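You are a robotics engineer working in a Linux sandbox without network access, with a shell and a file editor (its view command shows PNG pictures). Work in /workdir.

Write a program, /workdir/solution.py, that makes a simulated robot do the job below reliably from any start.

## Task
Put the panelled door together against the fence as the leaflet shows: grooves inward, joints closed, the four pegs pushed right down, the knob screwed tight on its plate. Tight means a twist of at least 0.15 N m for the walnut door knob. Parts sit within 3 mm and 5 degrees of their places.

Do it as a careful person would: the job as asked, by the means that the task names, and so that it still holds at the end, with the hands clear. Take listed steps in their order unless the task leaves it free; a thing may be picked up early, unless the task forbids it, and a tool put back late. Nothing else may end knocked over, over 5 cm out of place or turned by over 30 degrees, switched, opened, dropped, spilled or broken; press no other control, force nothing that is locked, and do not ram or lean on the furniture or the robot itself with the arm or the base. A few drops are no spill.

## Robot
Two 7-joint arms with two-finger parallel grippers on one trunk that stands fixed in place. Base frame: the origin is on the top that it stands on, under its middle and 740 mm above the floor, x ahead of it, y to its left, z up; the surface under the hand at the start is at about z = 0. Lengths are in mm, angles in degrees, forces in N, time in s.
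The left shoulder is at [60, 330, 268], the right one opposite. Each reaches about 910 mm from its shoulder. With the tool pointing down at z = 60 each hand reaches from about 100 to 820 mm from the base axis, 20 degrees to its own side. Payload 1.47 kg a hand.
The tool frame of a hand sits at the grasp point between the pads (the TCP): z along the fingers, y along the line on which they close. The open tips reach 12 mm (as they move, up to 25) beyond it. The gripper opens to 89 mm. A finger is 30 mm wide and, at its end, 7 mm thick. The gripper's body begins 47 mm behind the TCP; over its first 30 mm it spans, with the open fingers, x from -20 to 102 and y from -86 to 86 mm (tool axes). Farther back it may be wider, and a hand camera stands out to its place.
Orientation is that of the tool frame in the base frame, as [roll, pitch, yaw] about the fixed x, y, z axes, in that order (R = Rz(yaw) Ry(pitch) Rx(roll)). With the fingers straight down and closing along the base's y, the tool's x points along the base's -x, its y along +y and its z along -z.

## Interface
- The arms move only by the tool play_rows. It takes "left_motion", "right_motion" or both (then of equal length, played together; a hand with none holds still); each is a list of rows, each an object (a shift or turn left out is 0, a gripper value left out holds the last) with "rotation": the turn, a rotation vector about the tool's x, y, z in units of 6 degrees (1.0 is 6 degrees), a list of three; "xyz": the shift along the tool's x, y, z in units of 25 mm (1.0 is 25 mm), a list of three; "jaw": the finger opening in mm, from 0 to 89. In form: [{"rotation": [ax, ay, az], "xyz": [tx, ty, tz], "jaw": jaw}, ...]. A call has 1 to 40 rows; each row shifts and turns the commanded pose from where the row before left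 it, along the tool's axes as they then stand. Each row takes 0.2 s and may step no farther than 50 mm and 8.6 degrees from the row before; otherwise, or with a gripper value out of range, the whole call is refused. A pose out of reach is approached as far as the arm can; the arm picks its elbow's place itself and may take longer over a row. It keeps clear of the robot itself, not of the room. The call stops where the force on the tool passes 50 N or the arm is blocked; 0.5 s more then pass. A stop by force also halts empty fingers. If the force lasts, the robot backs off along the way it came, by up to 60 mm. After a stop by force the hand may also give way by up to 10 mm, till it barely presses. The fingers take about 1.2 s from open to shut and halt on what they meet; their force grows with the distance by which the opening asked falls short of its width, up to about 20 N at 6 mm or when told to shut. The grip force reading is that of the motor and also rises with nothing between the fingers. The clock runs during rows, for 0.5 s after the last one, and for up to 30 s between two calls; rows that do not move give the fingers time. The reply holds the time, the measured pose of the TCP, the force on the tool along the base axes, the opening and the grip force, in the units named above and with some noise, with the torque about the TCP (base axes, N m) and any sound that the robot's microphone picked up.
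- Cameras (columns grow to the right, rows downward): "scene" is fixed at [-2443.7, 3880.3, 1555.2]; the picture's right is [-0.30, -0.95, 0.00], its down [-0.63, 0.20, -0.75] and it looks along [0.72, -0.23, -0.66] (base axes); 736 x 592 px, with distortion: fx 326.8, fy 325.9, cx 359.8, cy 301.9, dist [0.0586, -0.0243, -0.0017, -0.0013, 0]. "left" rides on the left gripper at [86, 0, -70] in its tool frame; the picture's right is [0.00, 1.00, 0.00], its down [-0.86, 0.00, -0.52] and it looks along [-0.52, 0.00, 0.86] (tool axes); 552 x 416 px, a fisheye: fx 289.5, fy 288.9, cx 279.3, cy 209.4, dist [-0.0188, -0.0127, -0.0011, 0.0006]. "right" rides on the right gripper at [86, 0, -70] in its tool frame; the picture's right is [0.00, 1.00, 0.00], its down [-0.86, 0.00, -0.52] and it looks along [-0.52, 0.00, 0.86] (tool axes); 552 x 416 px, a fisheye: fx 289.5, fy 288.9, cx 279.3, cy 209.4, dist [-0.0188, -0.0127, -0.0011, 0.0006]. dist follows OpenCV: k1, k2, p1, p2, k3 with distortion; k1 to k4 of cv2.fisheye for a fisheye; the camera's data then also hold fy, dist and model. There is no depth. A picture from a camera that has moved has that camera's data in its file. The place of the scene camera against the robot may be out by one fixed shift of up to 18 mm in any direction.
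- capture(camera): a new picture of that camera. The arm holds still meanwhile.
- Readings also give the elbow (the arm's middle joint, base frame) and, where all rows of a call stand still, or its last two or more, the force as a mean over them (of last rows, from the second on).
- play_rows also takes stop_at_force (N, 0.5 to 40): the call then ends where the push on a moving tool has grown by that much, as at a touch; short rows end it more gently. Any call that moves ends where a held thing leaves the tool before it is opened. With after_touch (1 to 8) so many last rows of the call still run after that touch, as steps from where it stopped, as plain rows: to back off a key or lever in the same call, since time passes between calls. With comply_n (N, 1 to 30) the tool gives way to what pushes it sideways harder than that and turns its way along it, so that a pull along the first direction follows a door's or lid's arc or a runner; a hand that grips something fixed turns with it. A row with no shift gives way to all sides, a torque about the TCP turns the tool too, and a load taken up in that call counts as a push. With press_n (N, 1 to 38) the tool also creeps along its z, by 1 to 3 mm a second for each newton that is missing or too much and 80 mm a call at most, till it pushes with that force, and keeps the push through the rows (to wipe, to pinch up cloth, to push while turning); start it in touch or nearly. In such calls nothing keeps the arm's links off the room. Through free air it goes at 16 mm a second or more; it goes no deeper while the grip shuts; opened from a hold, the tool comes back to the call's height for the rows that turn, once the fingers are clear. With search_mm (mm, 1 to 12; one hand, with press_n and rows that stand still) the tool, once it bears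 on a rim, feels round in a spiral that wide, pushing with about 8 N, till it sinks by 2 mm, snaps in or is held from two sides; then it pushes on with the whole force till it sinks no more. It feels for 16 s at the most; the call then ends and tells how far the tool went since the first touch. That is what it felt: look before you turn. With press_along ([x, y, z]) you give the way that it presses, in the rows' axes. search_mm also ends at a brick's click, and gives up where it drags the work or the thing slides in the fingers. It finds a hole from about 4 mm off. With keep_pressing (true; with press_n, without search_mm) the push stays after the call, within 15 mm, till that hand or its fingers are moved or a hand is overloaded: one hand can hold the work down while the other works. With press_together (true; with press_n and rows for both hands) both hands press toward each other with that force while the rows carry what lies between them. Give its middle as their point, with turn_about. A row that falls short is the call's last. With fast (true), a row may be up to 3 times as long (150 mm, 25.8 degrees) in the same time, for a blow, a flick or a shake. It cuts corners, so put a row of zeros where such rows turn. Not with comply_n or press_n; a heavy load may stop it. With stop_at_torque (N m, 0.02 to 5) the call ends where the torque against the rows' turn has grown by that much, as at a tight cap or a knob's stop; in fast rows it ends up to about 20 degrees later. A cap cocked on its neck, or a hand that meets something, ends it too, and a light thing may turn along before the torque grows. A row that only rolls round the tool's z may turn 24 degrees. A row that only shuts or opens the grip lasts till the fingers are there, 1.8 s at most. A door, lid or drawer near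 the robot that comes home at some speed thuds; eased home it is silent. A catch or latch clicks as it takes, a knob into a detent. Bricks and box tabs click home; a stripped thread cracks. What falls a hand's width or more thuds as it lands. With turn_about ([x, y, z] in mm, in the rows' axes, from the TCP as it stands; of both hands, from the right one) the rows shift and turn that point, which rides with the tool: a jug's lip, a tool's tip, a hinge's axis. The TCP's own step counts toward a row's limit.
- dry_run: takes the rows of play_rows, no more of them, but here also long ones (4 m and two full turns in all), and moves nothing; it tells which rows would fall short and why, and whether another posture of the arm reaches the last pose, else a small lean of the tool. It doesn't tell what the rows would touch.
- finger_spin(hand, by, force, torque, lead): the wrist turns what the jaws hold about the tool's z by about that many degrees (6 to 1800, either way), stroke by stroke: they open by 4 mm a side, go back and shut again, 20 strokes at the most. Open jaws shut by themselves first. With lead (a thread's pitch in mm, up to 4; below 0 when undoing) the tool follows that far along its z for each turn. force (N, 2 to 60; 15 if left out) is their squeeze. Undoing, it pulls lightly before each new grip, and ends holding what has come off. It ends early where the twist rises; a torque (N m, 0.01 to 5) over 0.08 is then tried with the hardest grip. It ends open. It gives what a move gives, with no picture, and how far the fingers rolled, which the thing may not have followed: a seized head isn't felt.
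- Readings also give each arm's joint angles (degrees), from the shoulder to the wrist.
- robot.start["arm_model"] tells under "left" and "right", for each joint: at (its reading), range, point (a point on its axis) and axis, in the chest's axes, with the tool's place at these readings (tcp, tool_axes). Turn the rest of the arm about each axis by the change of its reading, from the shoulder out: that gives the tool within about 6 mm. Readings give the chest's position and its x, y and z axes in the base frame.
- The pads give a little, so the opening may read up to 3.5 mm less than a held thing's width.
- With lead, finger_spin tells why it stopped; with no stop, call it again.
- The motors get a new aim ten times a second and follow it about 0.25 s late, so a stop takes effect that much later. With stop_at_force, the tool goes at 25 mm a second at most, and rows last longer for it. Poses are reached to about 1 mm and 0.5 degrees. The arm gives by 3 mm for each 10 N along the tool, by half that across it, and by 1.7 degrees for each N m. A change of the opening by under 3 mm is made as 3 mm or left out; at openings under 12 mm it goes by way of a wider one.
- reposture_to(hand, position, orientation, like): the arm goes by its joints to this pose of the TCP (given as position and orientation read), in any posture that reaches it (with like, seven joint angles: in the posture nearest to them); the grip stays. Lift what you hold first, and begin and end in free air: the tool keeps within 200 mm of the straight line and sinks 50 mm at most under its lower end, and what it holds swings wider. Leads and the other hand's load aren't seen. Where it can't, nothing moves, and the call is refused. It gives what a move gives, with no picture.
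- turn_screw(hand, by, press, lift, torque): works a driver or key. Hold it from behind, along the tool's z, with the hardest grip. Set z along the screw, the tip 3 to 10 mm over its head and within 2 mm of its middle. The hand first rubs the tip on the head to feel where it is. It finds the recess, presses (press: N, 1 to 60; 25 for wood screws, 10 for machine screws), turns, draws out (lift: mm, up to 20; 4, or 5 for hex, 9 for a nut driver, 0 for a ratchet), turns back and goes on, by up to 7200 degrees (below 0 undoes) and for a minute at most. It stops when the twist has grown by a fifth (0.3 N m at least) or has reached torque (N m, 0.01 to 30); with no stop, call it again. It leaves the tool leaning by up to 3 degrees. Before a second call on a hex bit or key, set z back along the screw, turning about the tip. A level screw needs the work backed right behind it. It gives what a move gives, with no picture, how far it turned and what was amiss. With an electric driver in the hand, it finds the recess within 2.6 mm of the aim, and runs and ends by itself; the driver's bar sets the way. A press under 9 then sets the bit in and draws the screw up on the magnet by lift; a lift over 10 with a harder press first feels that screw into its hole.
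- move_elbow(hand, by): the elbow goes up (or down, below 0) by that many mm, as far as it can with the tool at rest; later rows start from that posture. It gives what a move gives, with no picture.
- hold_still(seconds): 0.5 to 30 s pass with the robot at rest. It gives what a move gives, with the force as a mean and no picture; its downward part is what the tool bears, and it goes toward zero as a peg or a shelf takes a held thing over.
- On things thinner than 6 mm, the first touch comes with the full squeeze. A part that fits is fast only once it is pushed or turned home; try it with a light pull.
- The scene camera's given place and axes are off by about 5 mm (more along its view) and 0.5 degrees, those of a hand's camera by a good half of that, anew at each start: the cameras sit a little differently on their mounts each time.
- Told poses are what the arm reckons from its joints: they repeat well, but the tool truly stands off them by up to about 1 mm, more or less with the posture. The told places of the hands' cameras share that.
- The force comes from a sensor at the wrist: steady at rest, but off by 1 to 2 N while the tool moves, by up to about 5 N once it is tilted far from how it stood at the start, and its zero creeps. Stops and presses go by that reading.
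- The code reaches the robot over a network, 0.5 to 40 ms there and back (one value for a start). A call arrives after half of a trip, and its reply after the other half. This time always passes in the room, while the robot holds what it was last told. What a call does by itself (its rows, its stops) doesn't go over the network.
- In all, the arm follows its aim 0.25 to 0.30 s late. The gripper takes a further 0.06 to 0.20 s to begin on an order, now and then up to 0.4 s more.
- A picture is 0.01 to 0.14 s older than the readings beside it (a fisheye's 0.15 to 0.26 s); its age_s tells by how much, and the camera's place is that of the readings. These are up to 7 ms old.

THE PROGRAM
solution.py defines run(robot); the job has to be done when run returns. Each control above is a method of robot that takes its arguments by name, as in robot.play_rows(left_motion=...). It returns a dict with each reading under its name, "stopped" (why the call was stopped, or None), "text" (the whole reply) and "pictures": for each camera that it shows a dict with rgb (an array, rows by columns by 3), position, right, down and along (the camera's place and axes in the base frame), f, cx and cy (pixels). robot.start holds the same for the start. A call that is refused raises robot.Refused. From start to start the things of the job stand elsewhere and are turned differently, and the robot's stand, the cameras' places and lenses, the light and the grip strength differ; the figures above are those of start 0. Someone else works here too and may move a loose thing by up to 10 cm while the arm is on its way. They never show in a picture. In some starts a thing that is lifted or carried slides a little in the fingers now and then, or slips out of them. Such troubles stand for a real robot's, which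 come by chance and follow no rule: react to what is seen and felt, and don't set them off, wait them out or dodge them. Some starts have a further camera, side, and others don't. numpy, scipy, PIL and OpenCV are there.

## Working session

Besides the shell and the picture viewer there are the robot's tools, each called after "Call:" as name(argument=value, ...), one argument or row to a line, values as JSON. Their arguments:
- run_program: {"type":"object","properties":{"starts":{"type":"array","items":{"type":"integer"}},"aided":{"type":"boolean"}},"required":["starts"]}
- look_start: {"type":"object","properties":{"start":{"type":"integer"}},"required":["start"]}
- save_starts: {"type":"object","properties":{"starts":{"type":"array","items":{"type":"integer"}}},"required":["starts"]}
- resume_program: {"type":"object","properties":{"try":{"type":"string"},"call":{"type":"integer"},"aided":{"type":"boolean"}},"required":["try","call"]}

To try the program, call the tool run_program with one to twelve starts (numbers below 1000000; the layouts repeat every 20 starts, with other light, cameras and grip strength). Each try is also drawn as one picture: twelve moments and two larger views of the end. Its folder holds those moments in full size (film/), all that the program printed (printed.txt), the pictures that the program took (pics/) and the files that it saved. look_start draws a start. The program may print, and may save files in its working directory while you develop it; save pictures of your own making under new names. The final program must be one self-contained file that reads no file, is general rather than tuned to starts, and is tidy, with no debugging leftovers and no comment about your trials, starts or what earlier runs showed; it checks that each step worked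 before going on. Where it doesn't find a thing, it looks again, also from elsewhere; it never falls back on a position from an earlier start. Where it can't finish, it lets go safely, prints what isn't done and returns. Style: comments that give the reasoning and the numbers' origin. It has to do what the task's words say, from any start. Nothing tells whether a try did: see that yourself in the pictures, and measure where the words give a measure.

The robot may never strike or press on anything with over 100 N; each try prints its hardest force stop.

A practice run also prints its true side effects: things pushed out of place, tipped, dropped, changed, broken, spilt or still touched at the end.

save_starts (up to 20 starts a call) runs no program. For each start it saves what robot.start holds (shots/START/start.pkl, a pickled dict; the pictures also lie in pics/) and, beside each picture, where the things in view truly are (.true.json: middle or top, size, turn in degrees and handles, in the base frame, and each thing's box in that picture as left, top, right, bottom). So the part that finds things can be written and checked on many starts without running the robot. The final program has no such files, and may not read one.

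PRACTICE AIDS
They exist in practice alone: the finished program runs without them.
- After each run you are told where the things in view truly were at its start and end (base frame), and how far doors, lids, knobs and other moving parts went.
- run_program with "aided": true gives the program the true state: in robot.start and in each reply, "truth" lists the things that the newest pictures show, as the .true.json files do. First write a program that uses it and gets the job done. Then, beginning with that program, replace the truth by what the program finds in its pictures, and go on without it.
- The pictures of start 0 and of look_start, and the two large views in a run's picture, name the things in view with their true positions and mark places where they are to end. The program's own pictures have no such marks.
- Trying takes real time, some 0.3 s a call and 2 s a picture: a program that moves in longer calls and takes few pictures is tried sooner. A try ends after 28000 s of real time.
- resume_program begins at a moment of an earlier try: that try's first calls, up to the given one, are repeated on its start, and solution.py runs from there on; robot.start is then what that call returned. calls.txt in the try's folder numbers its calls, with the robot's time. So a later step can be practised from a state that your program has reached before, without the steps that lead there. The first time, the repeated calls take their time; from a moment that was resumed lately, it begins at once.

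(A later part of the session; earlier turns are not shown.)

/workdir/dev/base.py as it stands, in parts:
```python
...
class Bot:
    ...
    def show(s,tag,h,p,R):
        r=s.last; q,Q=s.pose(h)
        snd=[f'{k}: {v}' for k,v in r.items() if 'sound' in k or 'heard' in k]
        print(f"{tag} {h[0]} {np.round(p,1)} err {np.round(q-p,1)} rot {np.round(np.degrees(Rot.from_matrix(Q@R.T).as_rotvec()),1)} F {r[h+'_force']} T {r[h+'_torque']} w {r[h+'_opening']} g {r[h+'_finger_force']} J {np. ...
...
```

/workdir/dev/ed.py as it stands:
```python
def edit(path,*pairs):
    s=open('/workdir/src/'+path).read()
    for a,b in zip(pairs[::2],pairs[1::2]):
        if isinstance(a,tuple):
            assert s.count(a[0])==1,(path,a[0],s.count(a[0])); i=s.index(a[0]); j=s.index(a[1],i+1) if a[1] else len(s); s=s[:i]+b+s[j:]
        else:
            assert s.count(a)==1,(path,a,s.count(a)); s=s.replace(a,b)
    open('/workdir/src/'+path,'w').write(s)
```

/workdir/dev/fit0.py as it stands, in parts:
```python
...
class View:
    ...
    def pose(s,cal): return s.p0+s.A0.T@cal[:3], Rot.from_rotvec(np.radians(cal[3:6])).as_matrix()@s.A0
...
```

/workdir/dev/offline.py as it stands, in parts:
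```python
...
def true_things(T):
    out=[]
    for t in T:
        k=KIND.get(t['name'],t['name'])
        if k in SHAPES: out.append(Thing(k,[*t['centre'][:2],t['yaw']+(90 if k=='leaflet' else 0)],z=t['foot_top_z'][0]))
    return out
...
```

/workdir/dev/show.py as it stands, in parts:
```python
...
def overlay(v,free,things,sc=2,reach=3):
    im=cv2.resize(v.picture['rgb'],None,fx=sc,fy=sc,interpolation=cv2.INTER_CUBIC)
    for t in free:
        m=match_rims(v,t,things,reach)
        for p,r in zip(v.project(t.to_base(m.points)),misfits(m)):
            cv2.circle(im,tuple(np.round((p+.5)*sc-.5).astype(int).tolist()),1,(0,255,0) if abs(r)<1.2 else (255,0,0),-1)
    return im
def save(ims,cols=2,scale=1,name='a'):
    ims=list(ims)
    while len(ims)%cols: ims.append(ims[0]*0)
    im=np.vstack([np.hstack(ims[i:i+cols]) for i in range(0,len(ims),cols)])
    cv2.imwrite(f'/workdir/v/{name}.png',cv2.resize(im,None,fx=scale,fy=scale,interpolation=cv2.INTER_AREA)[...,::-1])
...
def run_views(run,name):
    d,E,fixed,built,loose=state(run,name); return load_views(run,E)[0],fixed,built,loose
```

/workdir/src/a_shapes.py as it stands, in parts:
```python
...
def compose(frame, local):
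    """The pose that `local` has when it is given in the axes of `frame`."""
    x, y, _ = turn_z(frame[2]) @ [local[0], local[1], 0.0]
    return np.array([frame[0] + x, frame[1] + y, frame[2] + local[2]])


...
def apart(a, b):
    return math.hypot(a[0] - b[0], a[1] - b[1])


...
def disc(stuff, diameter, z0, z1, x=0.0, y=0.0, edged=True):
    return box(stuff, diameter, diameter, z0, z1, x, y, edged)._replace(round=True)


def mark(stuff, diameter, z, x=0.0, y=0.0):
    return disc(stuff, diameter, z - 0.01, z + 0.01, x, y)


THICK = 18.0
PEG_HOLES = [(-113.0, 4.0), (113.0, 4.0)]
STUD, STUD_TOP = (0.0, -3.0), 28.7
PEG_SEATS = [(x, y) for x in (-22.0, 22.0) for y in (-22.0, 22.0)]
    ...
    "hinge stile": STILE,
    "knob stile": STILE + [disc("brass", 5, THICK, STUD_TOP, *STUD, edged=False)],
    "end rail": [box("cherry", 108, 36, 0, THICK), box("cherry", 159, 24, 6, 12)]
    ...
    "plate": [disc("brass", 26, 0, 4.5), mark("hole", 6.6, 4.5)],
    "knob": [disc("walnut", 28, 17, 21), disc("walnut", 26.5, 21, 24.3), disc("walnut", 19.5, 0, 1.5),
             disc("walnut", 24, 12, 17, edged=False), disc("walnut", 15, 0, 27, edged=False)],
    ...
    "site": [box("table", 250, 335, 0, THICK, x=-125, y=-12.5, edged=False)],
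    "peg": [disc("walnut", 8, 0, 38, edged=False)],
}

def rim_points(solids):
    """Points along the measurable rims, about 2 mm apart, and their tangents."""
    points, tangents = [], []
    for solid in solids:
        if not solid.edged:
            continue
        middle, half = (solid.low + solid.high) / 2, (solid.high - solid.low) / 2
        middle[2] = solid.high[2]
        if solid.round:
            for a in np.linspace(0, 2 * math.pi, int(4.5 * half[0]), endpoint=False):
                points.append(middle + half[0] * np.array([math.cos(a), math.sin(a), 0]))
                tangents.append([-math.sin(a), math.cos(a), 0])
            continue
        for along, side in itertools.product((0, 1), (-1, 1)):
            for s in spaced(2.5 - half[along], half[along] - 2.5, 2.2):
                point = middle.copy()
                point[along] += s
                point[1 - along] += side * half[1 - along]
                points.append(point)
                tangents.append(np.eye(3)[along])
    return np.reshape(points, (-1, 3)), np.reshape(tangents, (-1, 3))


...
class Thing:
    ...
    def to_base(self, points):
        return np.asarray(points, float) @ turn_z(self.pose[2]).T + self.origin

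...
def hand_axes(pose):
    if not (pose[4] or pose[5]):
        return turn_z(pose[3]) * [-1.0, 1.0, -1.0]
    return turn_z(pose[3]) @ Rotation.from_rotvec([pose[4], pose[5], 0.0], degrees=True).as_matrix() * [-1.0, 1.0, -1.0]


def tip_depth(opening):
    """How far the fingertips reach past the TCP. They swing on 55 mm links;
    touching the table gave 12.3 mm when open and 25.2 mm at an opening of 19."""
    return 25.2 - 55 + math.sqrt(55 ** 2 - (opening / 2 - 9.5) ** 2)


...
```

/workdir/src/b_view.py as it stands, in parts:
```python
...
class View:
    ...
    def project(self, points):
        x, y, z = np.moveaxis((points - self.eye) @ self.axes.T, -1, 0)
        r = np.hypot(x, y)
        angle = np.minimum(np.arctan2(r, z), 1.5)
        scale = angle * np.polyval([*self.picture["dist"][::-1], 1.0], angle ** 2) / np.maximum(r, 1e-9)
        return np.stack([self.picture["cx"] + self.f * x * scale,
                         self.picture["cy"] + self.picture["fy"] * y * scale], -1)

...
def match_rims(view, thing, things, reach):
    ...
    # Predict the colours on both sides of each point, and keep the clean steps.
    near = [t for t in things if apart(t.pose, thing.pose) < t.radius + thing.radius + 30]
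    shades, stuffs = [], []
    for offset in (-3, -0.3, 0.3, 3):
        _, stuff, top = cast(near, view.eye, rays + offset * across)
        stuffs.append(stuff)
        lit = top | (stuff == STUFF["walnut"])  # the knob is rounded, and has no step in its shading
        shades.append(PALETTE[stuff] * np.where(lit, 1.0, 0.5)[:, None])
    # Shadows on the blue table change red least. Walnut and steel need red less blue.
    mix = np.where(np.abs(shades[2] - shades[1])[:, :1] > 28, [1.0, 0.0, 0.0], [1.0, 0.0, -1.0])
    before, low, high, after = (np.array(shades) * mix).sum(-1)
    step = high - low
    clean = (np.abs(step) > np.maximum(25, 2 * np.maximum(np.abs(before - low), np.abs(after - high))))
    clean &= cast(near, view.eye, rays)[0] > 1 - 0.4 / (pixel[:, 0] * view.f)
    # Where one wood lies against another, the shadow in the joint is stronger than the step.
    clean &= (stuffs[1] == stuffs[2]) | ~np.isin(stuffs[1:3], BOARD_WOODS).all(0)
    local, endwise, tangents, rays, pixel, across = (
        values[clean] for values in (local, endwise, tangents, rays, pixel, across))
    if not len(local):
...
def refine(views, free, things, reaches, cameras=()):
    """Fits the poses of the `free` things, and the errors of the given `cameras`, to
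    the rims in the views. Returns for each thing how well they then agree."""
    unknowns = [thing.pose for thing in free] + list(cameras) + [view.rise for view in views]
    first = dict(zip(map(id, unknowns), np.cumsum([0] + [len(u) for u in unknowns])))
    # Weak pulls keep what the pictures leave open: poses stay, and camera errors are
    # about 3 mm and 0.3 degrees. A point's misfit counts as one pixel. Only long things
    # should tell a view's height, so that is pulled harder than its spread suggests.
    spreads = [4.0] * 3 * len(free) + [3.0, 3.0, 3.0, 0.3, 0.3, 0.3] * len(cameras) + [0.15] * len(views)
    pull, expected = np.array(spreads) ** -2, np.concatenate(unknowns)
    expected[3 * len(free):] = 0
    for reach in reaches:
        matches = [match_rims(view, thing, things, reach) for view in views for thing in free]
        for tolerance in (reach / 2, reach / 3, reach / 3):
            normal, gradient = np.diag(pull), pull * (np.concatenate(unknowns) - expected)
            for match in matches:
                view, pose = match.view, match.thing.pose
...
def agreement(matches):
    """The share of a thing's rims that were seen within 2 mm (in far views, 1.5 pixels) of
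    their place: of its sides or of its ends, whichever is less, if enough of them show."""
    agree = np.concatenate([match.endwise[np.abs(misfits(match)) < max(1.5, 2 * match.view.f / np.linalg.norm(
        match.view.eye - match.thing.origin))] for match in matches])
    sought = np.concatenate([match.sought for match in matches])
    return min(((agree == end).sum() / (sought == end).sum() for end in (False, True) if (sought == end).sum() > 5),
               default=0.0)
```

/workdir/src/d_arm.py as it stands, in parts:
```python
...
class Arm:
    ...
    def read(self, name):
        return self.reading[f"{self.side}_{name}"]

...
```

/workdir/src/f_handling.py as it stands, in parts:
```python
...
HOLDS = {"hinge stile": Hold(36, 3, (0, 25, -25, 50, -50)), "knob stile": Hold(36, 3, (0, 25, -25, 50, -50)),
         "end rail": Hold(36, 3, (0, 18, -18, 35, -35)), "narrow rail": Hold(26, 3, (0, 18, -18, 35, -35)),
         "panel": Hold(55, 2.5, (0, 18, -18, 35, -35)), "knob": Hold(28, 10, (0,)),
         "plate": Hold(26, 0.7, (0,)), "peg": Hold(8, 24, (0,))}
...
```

```bash
cd /workdir; python3 - <<'E'
exec(open('dev/ed.py').read())
edit('b_view.py',
'''    # Shadows on the blue table change red least. Walnut and steel need red less blue.
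    mix = np.where(np.abs(shades[2] - shades[1])[:, :1] > 28, [1.0, 0.0, 0.0], [1.0, 0.0, -1.0])
''','''    # Shadows on the blue table change red least, so red is used where it differs enough.
    # Walnut and steel need red less blue, and brass on cherry needs green less blue.
    mixes = np.array([[1.0, 0.0, 0.0], [1.0, 0.0, -1.0], [0.0, 1.0, -1.0]])
    contrast = np.abs((shades[2] - shades[1]) @ mixes.T)
    mix = mixes[np.where(contrast[:, 0] > 28, 0, 1 + contrast[:, 1:].argmax(1))]
''',
'''    spreads = [4.0] * 3 * len(free) + [3.0''','''    spreads = [spread for thing in free for spread in (4.0, 4.0, min(4.0, 120 / thing.radius))]
    spreads += [3.0''')
edit('a_shapes.py',
'''disc("brass", 5, THICK, STUD_TOP, *STUD, edged=False)''','''disc("brass", 5, THICK, STUD_TOP, *STUD)''',
'''int(4.5 * half[0])''','''max(int(4.5 * half[0]), 24)''',
'''    "peg": [disc("walnut", 8, 0, 38, edged=False)],
''','''    "peg": [disc("walnut", 8, 1, 37, edged=False), disc("walnut", 7.6, 0, 0.8), disc("walnut", 7.6, 37, 37.6)],
    # A peg's hole on its own, with some of the stile round it.
    "hole": [disc("cherry", 20, 0, 0.02, edged=False), mark("hole", 8.2, 0.03)],
''')
E
cat > /tmp/a.py <<'E'
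exec(open('/workdir/dev/show.py').read())
import os
rng=np.random.default_rng(0); ims=[]; R={}
for run in sorted(glob.glob('runs/018*')+glob.glob('runs/015*')):
    sts=sorted((f for f in os.listdir(run) if f.startswith('state')),key=lambda f:os.path.getmtime(run+'/'+f))
    if not sts: continue
    V,fixed,built,loose=run_views(run,sts[-1][6:-4]); out=[]
    for v in V:
        T=[x for x in true_things(v.picture['truth'] or []) if x.kind!='leaflet']
        for x in T: x.z=x.z if abs(x.z)>1 else 0
        held=[t for t in T if t.round and t.z>28 and apart(t.pose,v.tool)<6 and v.tool[2]<120]
        if len(held)!=1: continue
        h=held[0]; T+=list(fixed.values())
        if h.kind=='peg':
            spots=[s.to_base([*q,0]) for s in T if 'stile' in s.kind for q in PEG_HOLES]
            if not spots: continue
            p=min(spots,key=lambda p:apart(p,h.pose)); tg=Thing('hole',[*p[:2],0],18); spot=(0,0); T.append(tg)
        elif h.kind=='plate': tg=[t for t in T if t.kind=='knob stile'][0]; spot=STUD
        else: tg=[t for t in T if t.kind=='plate'][0]; tg.z=18; spot=(0,0)
        p0=tg.to_base([*spot,0]); h0=h.pose.copy()
        h.z=v.tool[2]-tip_depth(HOLDS[h.kind].width)-HOLDS[h.kind].tips
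        tg.pose[:2]+=rng.normal(size=2)*1.2; h.pose[:2]+=rng.normal(size=2)*.7
        sh=refine([v],[tg,h],T,(7,4,3))
        ax=hand_axes(v.tool)[:2,:2]
        et=(tg.to_base([*spot,0])-p0)[:2]@ax; eh=(h.pose-h0)[:2]@ax
        R.setdefault(h.kind,[]).append([*et,*eh,*(eh-et),*sh])
        if h.kind!='peg' or len(R['peg'])%7==0 or min(sh)<.7:
            im=overlay(v,[tg,h],T,sc=3); c=(v.project(p0+[0,0,24])*3).astype(int); ims.append(im[max(c[1]-110,0):,c[0]-130:c[0]+130][:300])
        if min(sh)<.7: print(run,v.picture['n'],h.kind,sh)
for k,a in R.items():
    a=np.array(a); print(k,len(a),'\n mean',a.mean(0),'\n std ',a.std(0),'\n min ',a.min(0),'\n max ',a.max(0))
save([i for i in ims if i.shape==(300,260,3)][:24],6)
E
python3 /tmp/a.py
```

```text
runs/018_start23 346 peg [np.float64(1.0), 0.0]
runs/018_start23 382 peg [np.float64(1.0), 0.0]
runs/018_start23 418 peg [np.float64(1.0), 0.0]
runs/018_start23 434 peg [np.float64(1.0), 0.0]
runs/018_start23 449 peg [np.float64(1.0), 0.0]
runs/018_start23 464 peg [np.float64(1.0), 0.0]
runs/018_start26 352 peg [np.float64(1.0), 0.0]
runs/018_start26 368 peg [np.float64(1.0), 0.0]
runs/018_start26 383 peg [np.float64(1.0), 0.0]
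runs/018_start26 402 peg [np.float64(1.0), 0.0]
runs/018_start33 350 peg [np.float64(1.0), 0.0]
runs/018_start33 369 peg [np.float64(1.0), 0.0]
runs/018_start33 402 peg [np.float64(1.0), 0.0]
runs/018_start33 434 peg [np.float64(1.0), 0.0]
runs/018_start33 466 peg [np.float64(1.0), 0.0]
runs/018_start33 499 peg [np.float64(1.0), 0.0]
runs/018_start33 532 peg [np.float64(1.0), 0.0]
runs/018_start33 565 peg [np.float64(1.0), 0.0]
runs/018_start33 599 peg [np.float64(1.0), 0.0]
runs/018_start33 632 peg [np.float64(1.0), 0.0]
runs/018_start33 666 peg [np.float64(1.0), 0.0]
runs/018_start33 699 peg [np.float64(1.0), 0.0]
runs/018_start33 731 peg [np.float64(1.0), 0.0]
runs/018_start33 764 peg [np.float64(1.0), 0.0]
runs/018_start37 368 peg [np.float64(1.0), 0.0]
runs/018_start42 324 peg [np.float64(1.0), 0.0]
runs/018_start42 339 peg [np.float64(1.0), 0.0]
runs/018_start42 354 peg [np.float64(1.0), 0.0]
runs/018_start42 370 peg [np.float64(1.0), 0.0]
runs/018_start44 402 peg [np.float64(1.0), 0.0]
runs/018_start44 438 peg [np.float64(1.0), 0.0]
runs/018_start44 474 peg [np.float64(1.0), 0.0]
runs/018_start44 511 peg [np.float64(1.0), 0.0]
runs/018_start44 547 peg [np.float64(1.0), 0.0]
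runs/018_start44 584 peg [np.float64(1.0), 0.0]
runs/018_start48 369 peg [np.float64(1.0), 0.0]
runs/018_start49 329 peg [np.float64(1.0), 0.0]
runs/018_start49 363 peg [np.float64(1.0), 0.0]
runs/018_start49 378 peg [np.float64(1.0), 0.0]
runs/018_start49 411 peg [np.float64(1.0), 0.0]
runs/018_start49 443 peg [np.float64(1.0), 0.0]
runs/018_start49 458 peg [np.float64(1.0), 0.0]
runs/018_start49 474 peg [np.float64(1.0), 0.0]
runs/018_start51 343 peg [np.float64(1.0), 0.0]
runs/018_start51 358 peg [np.float64(1.0), 0.0]
runs/018_start51 373 peg [np.float64(1.0), 0.0]
runs/018_start51 389 peg [np.float64(1.0), 0.0]
peg 47 
 mean [-0.53 -0.3  -0.17 -0.1   0.36  0.19  1.    0.  ] 
 std  [0.82 0.69 0.78 0.69 1.21 0.75 0.   0.  ] 
 min  [-1.81 -1.72 -1.87 -1.7  -2.71 -1.35  1.    0.  ] 
 max  [1.12 1.24 1.44 1.64 2.78 1.65 1.   0.  ]
plate 5 
 mean [-0.24  0.21 -0.62  0.29 -0.38  0.08  1.    1.  ] 
 std  [0.52 0.57 0.71 0.58 0.26 0.42 0.01 0.  ] 
 min  [-1.09 -0.31 -1.92 -0.61 -0.84 -0.29  0.98  1.  ] 
 max  [ 0.48  1.21  0.05  0.99 -0.06  0.85  1.    1.  ]
knob 5 
 mean [-0.28  0.25 -0.94  0.13 -0.66 -0.12  0.97  0.98] 
 std  [0.67 0.44 0.56 0.59 0.34 0.3  0.03 0.02] 
 min  [-1.13 -0.49 -1.51 -0.78 -1.24 -0.44  0.91  0.95] 
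 max  [ 0.68  0.79 -0.15  0.71 -0.25  0.44  1.    1.  ]
```

View /workdir/v/a.png

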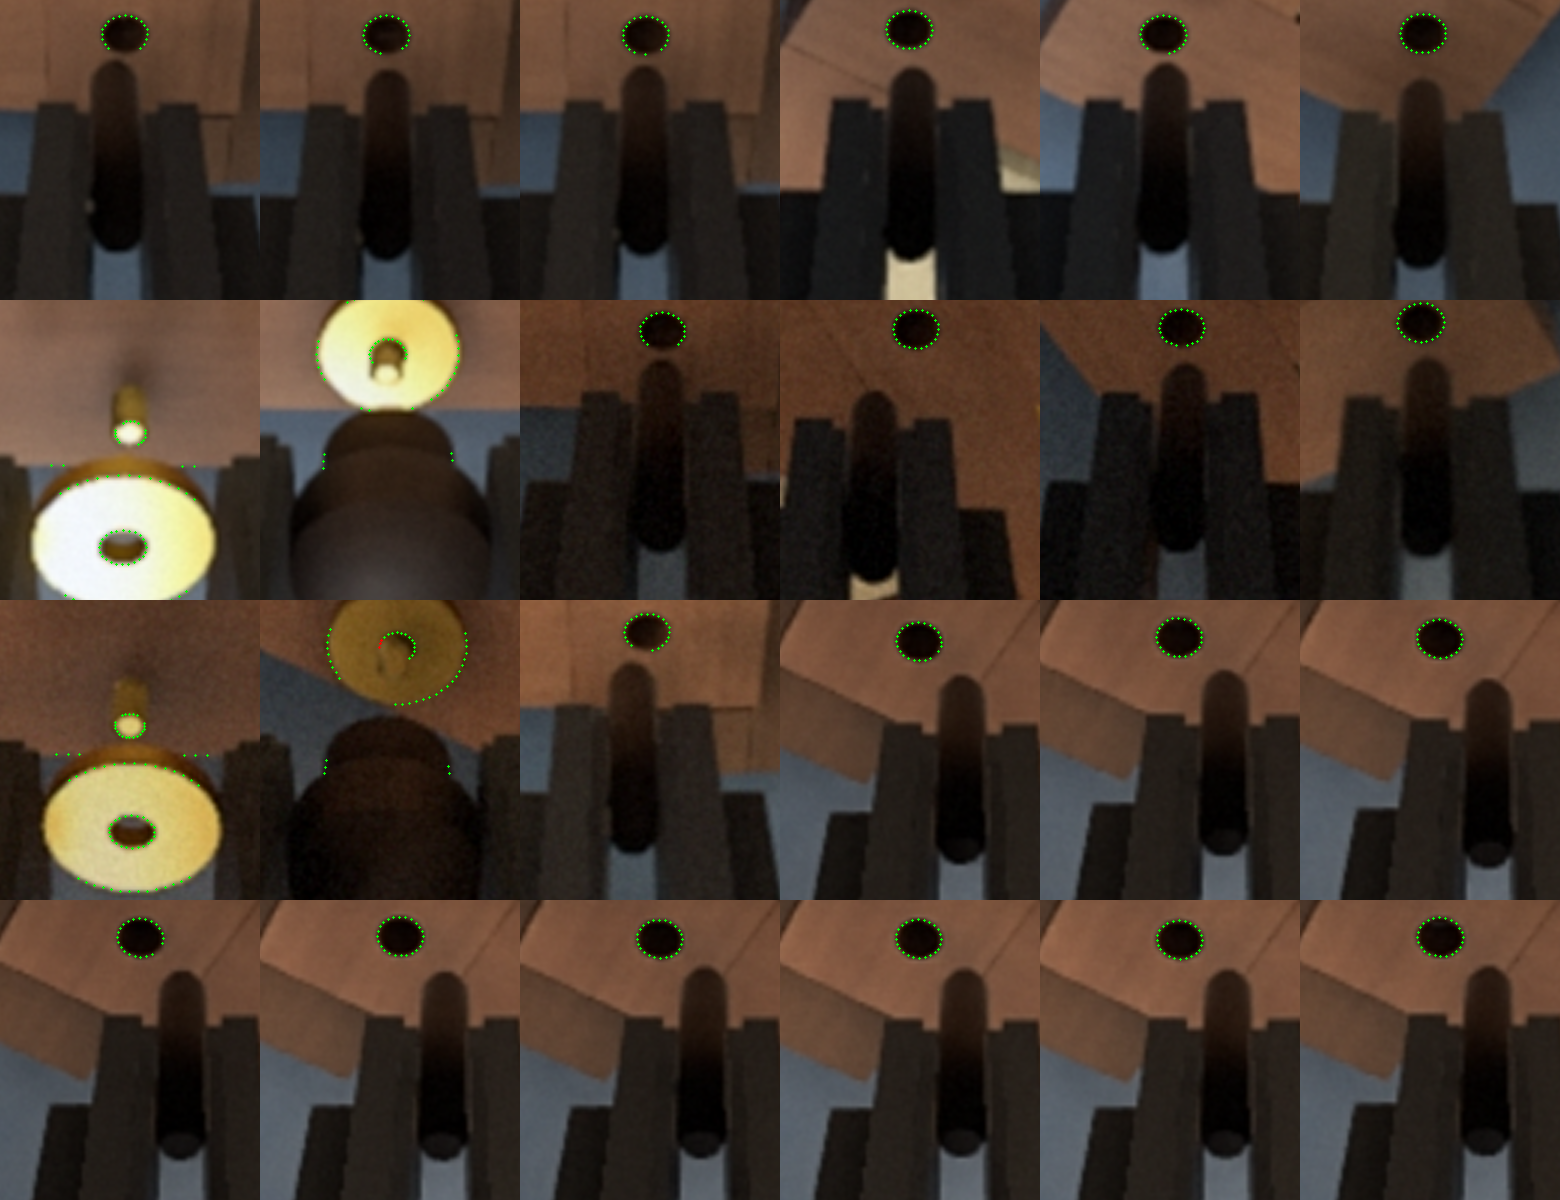

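```bash
cd /workdir; python3 - <<'E'
exec(open('dev/ed.py').read())
edit('a_shapes.py',
'''[disc("walnut", 8, 1, 37, edged=False), disc("walnut", 7.6, 0, 0.8), disc("walnut", 7.6, 37, 37.6)]''',
'''[disc("walnut", 8, 1, 37), mark("walnut", 8, 1), disc("walnut", 5.5, 0, 38, edged=False)]''',
'''disc("walnut", 19.5, 0, 1.5),''','''mark("walnut", 19.5, 0),''')
E
sed -i 's/len(R\[.peg.\])%7==0/len(R["peg"])%4==0/' /tmp/a.py; python3 /tmp/a.py
```

```text
runs/018_start23 464 peg [np.float64(1.0), 0.0]
runs/018_start26 368 peg [np.float64(1.0), 0.0]
runs/018_start26 383 peg [np.float64(1.0), 0.0]
runs/018_start33 699 peg [np.float64(1.0), 0.0]
runs/018_start42 324 peg [np.float64(1.0), 0.0]
runs/018_start42 339 peg [np.float64(1.0), 0.0]
runs/018_start51 358 peg [np.float64(1.0), 0.0]
peg 47 
 mean [-0.51 -0.3  -1.64  0.02 -1.13  0.32  1.    0.85] 
 std  [0.82 0.69 0.81 0.88 0.51 0.65 0.   0.36] 
 min  [-1.81 -1.72 -2.86 -1.86 -2.33 -1.24  1.    0.  ] 
 max  [1.12 1.24 0.12 1.17 0.06 1.46 1.   1.  ]
plate 5 
 mean [-0.24  0.21 -0.62  0.29 -0.38  0.08  1.    1.  ] 
 std  [0.52 0.57 0.71 0.58 0.26 0.42 0.01 0.  ] 
 min  [-1.09 -0.31 -1.92 -0.61 -0.84 -0.29  0.98  1.  ] 
 max  [ 0.48  1.21  0.05  0.99 -0.06  0.85  1.    1.  ]
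knob 5 
 mean [-0.25  0.25 -0.67  0.21 -0.42 -0.04  0.97  0.99] 
 std  [0.69 0.44 0.71 0.55 0.26 0.27 0.03 0.01] 
 min  [-1.14 -0.49 -1.42 -0.66 -0.93 -0.33  0.91  0.97] 
 max  [ 0.73  0.79  0.3   0.77 -0.21  0.46  1.    1.  ]
```

View /workdir/v/a.png

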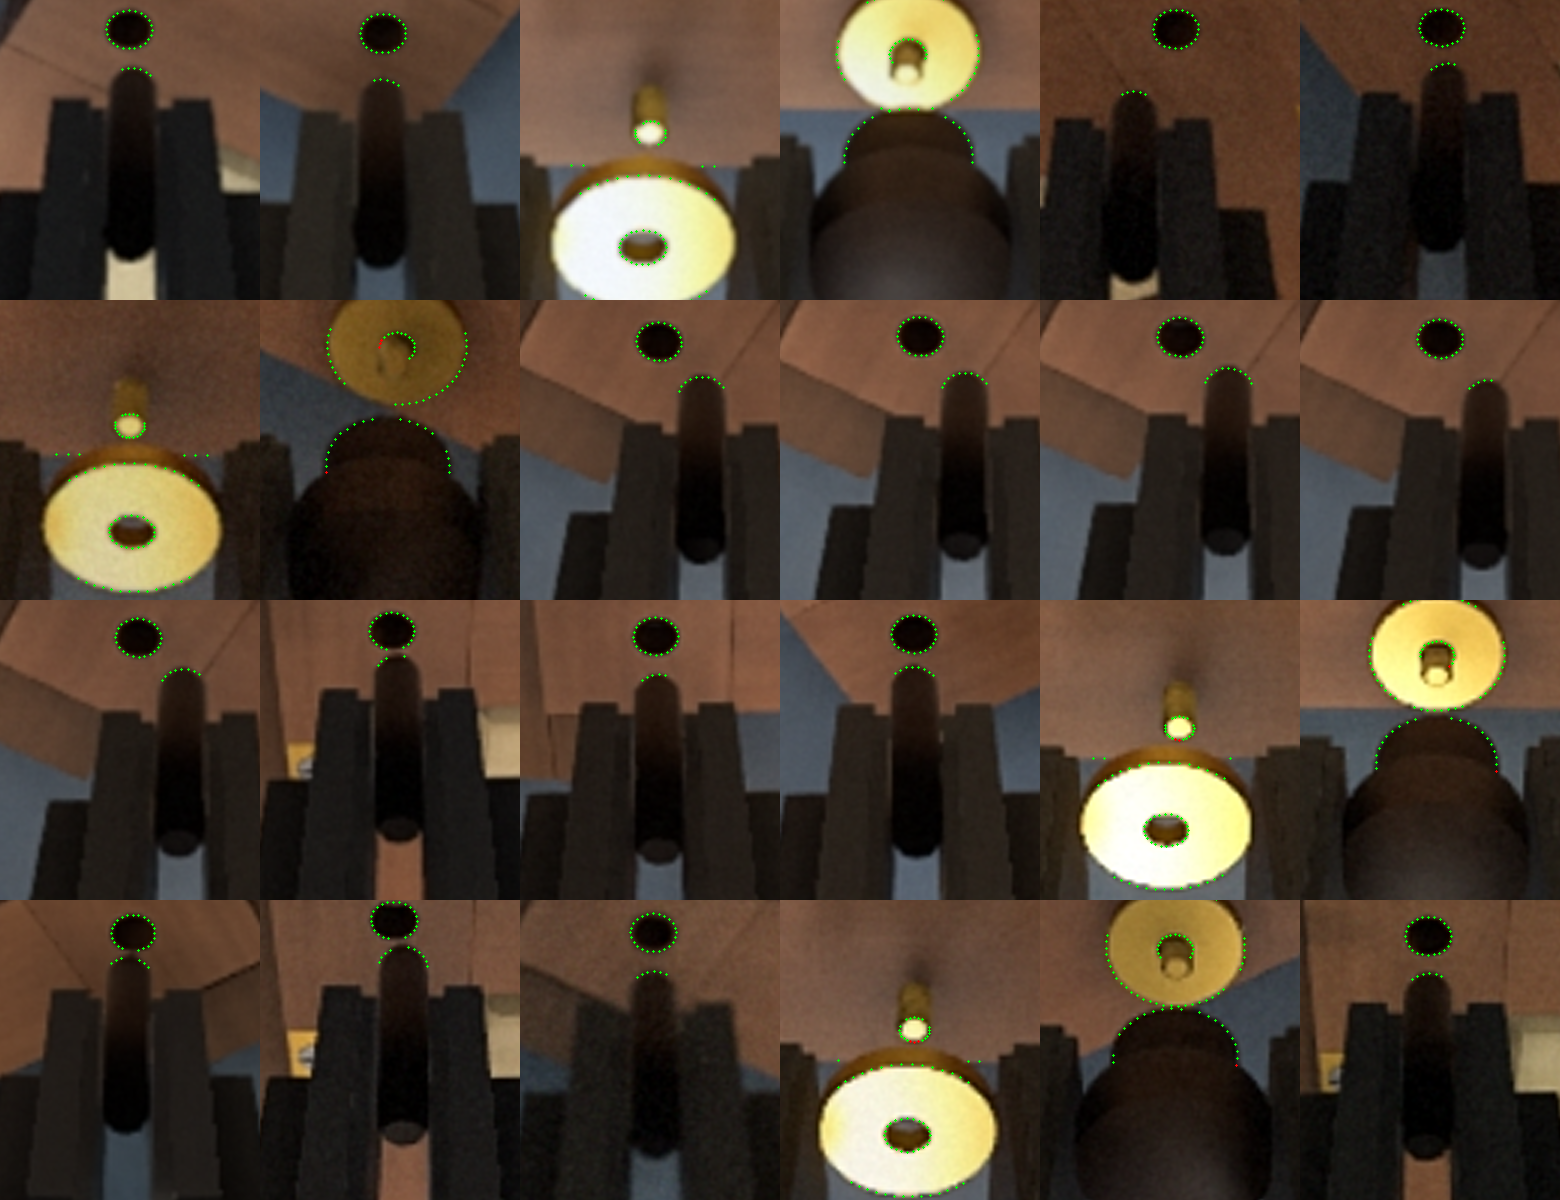

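```bash
cd /workdir; python3 - <<'E'
exec(open('dev/ed.py').read())
edit('a_shapes.py',
'''[disc("walnut", 8, 1, 37), mark("walnut", 8, 1), disc("walnut", 5.5, 0, 38, edged=False)]''',
'''[disc("walnut", 8, 2.3, 37), mark("walnut", 8, 2.3), disc("walnut", 3, 0, 38, edged=False)]''')
edit('b_view.py','''(sought == end).sum() > 5),''','''(sought == end).sum() > 4),''')
E
sed -i 's/\*(eh-et),\*sh\]/*(eh-et),((v.tool[:2]-h0[:2])@ax-et)[1],*sh]/' /tmp/a.py; python3 /tmp/a.py
```

```text
runs/018_start42 324 peg [np.float64(1.0), 0.0]
peg 47 
 mean [-0.51 -0.3  -0.74  0.03 -0.23  0.33  0.24  1.    0.98] 
 std  [0.82 0.69 0.82 0.9  0.5  0.66 0.73 0.   0.14] 
 min  [-1.81 -1.72 -1.97 -1.8  -1.43 -1.33 -1.19  1.    0.  ] 
 max  [1.12 1.24 1.01 1.29 0.97 1.45 2.   1.   1.  ]
plate 5 
 mean [-0.24  0.21 -0.62  0.29 -0.38  0.08  0.03  1.    1.  ] 
 std  [0.52 0.57 0.71 0.58 0.26 0.42 0.48 0.01 0.  ] 
 min  [-1.09 -0.31 -1.92 -0.61 -0.84 -0.29 -0.6   0.98  1.  ] 
 max  [ 0.48  1.21  0.05  0.99 -0.06  0.85  0.8   1.    1.  ]
knob 5 
 mean [-0.25  0.25 -0.67  0.21 -0.42 -0.04 -0.06  0.97  0.99] 
 std  [0.69 0.44 0.71 0.55 0.26 0.27 0.2  0.03 0.01] 
 min  [-1.14 -0.49 -1.42 -0.66 -0.93 -0.33 -0.39  0.91  0.97] 
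 max  [ 0.73  0.79  0.3   0.77 -0.21  0.46  0.19  1.    1.  ]
```

```bash
cd /workdir; cat > /tmp/b.py <<'E'
exec(open('/workdir/dev/show.py').read())
import os
rng=np.random.default_rng(0); ims=[]; R=[]; F=[]
for run in sorted(glob.glob('runs/018*')):
    sts=sorted((f for f in os.listdir(run) if f.startswith('state')),key=lambda f:os.path.getmtime(run+'/'+f))
    V,fixed,built,loose=run_views(run,sts[-1][6:-4]); out=[]
    for v in V:
        T=[x for x in true_things(v.picture['truth'] or []) if x.kind!='leaflet']
        for x in T: x.z=x.z if abs(x.z)>1 else 0
        held=[t for t in T if t.kind=='peg' and 2<t.z<6 and apart(t.pose,v.tool)<8 and v.tool[2]<120]
        if len(held)!=1: continue
        h=held[0]; T+=list(fixed.values()); h0=h.pose.copy(); h.z=4
        h.pose[:2]+=rng.normal(size=2)*1.2
        sh=refine([v],[h],T,(7,4,3))
        ax=hand_axes(v.tool)[:2,:2]
        R.append([*((h.pose-h0)[:2]@ax),*sh])
        if len(R)%5==0 or sh[0]<.7:
            im=overlay(v,[h],T,sc=3); c=(v.project(h.origin+[0,0,24])*3).astype(int); ims.append(im[max(c[1]-110,0):,c[0]-130:c[0]+130][:220])
        if sh[0]<.7: print(run,v.picture['n'],sh)
        for seat in PEG_SEATS:
            g=Thing('peg',compose(fixed['peg block'].pose,[*seat,0]),4.)
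            if not any(t.kind=='peg' and apart(t.pose,g.pose)<8 for t in T): F.append(refine([v],[g],T+[g],(7,4,3))[0])
a=np.array(R); print(len(a),'\n mean',a.mean(0),'\n std ',a.std(0),'\n min ',a.min(0),'\n max ',a.max(0)); print('empty seats',np.sort(F)[-12:],len(F))
save([i for i in ims if i.shape==(220,260,3)][:12],6)
E
python3 /tmp/b.py
```

```text
runs/018_start23 444 [np.float64(0.25)]
72 
 mean [ 0.52 -0.2   0.99] 
 std  [0.65 0.83 0.09] 
 min  [-2.24 -2.09  0.25] 
 max  [2.07 1.72 1.  ]
empty seats [0.   0.   0.   0.   0.   0.   0.   0.   0.   0.   0.09 0.14] 63
```

View /workdir/v/a.png

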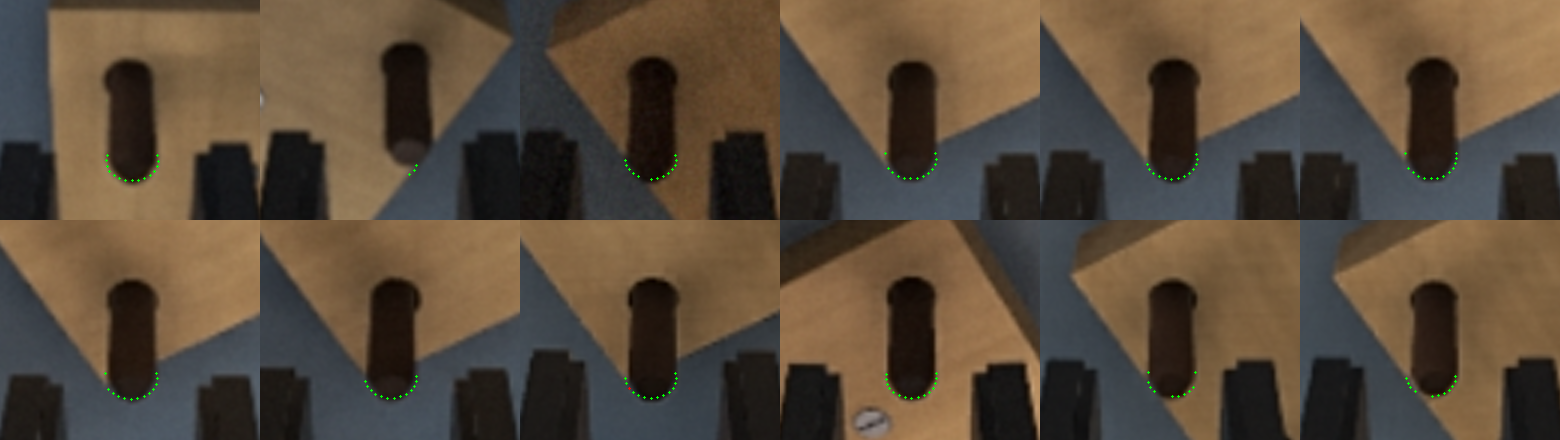

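```bash
cd /workdir; grep -h " fing " runs/018_start{23,26,42,49}/log.txt | sed -e 's/ o\[[^]]*\]//' -e 's/ J\[[^]]*\]//' -e 's/ e\[[^]]*\]//' | cut -c1-420; grep -h "stop_at_force': 25" runs/018_*/log.txt | sed -e 's/.* p\[\([^]]*\)\].* F\[\([^]]*\)\].*/\1 | \2/' | awk -F'[,|]' '{printf "%s/%s ", $3,$6}'; echo; python3 -c "
exec(open('dev/offline.py').read()); print(tip_depth(0))"
```

```text
#501 fing r {'by': 1800, 'lead': 1.0, 'torque': 0.22} t1020.2 p[323.9, -208.0, 61.5] F[-0.4, 0.4, 0.1] T[-0.08, -0.05, -0.01] w40.0 g0.0  {'fingers rolled': 1070.0, 'strokes': 7}
#502 fing r {'by': 1800, 'lead': 1.0, 'torque': 0.22} t1082.0 p[323.4, -207.8, 60.6] F[0.0, 0.5, 0.1] T[-0.1, 0.0, -0.01] w41.2 g0.1  {'fingers rolled': 900.0, 'strokes': 6}
#503 fing r {'by': 1800, 'lead': 1.0, 'torque': 0.22} t1104.9 p[323.3, -207.3, 60.5] F[0.1, 0.2, 0.0] T[-0.05, 0.02, -0.01] w41.2 g0.0 the twist at the wrist rose to the torque asked for {'fingers rolled': 27.0, 'strokes': 2}
#460 fing r {'by': 1800, 'lead': 1.0, 'torque': 0.22} t919.7 p[325.3, -159.1, 61.0] F[-0.1, -0.8, 0.0] T[0.12, -0.01, 0.0] w40.9 g0.0  {'fingers rolled': 1100.0, 'strokes': 7}
#461 fing r {'by': 1800, 'lead': 1.0, 'torque': 0.22} t989.8 p[324.7, -159.9, 60.1] F[-0.3, -0.7, 0.1] T[0.11, -0.04, -0.01] w41.3 g0.0 the twist at the wrist rose to the torque asked for {'fingers rolled': 850.0, 'strokes': 7}
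#408 fing r {'by': 1800, 'lead': 1.0, 'torque': 0.22} t820.8 p[323.7, -111.5, 58.7] F[0.3, -0.2, 0.3] T[0.05, 0.06, 0.0] w40.7 g0.0  {'fingers rolled': 1020.0, 'strokes': 7}
#409 fing r {'by': 1800, 'lead': 1.0, 'torque': 0.22} t882.7 p[324.5, -110.3, 56.8] F[0.4, 0.0, 0.0] T[0.01, 0.08, -0.01] w40.7 g0.0  {'fingers rolled': 900.0, 'strokes': 6}
#410 fing r {'by': 1800, 'lead': 1.0, 'torque': 0.22} t906.1 p[324.6, -110.7, 56.4] F[0.6, -0.1, 0.1] T[0.04, 0.1, -0.01] w40.7 g0.1 the twist at the wrist rose to the torque asked for {'fingers rolled': 63.0, 'strokes': 3}
#511 fing r {'by': 1800, 'lead': 1.0, 'torque': 0.22} t993.1 p[275.1, -163.1, 59.6] F[0.1, -1.0, 0.1] T[0.15, 0.02, 0.0] w41.2 g0.0  {'fingers rolled': 1020.0, 'strokes': 7}
#512 fing r {'by': 1800, 'lead': 1.0, 'torque': 0.22} t1054.4 p[273.7, -163.6, 57.1] F[0.4, -0.7, 0.1] T[0.12, 0.06, 0.0] w41.2 g0.0  {'fingers rolled': 900.0, 'strokes': 6}
#513 fing r {'by': 1800, 'lead': 1.0, 'torque': 0.22} t1077.8 p[274.5, -163.9, 56.9] F[0.2, -0.6, -0.1] T[0.1, 0.03, -0.01] w40.9 g0.1 the twist at the wrist rose to the torque asked for {'fingers rolled': 86.0, 'strokes': 3}
 61.6 / 11.3  61.6 / 8.0  61.3 / 10.2  61.7 / 14.1  61.8 / 13.1  61.9 / 9.3  62.0 / 12.4  62.7 / 8.5  61.9 / 13.8  61.8 / 11.9  62.2 / 7.3  62.1 / 9.5  62.0 / 12.2  62.1 / 8.4  62.3 / 8.0  62.4 / 7.9  62.1 / 10.4  62.1 / 12.5  62.1 / 8.8  62.2 / 8.2  62.1 / 11.4  62.1 / 11.9  62.2 / 9.1 
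24.37333292312741
```

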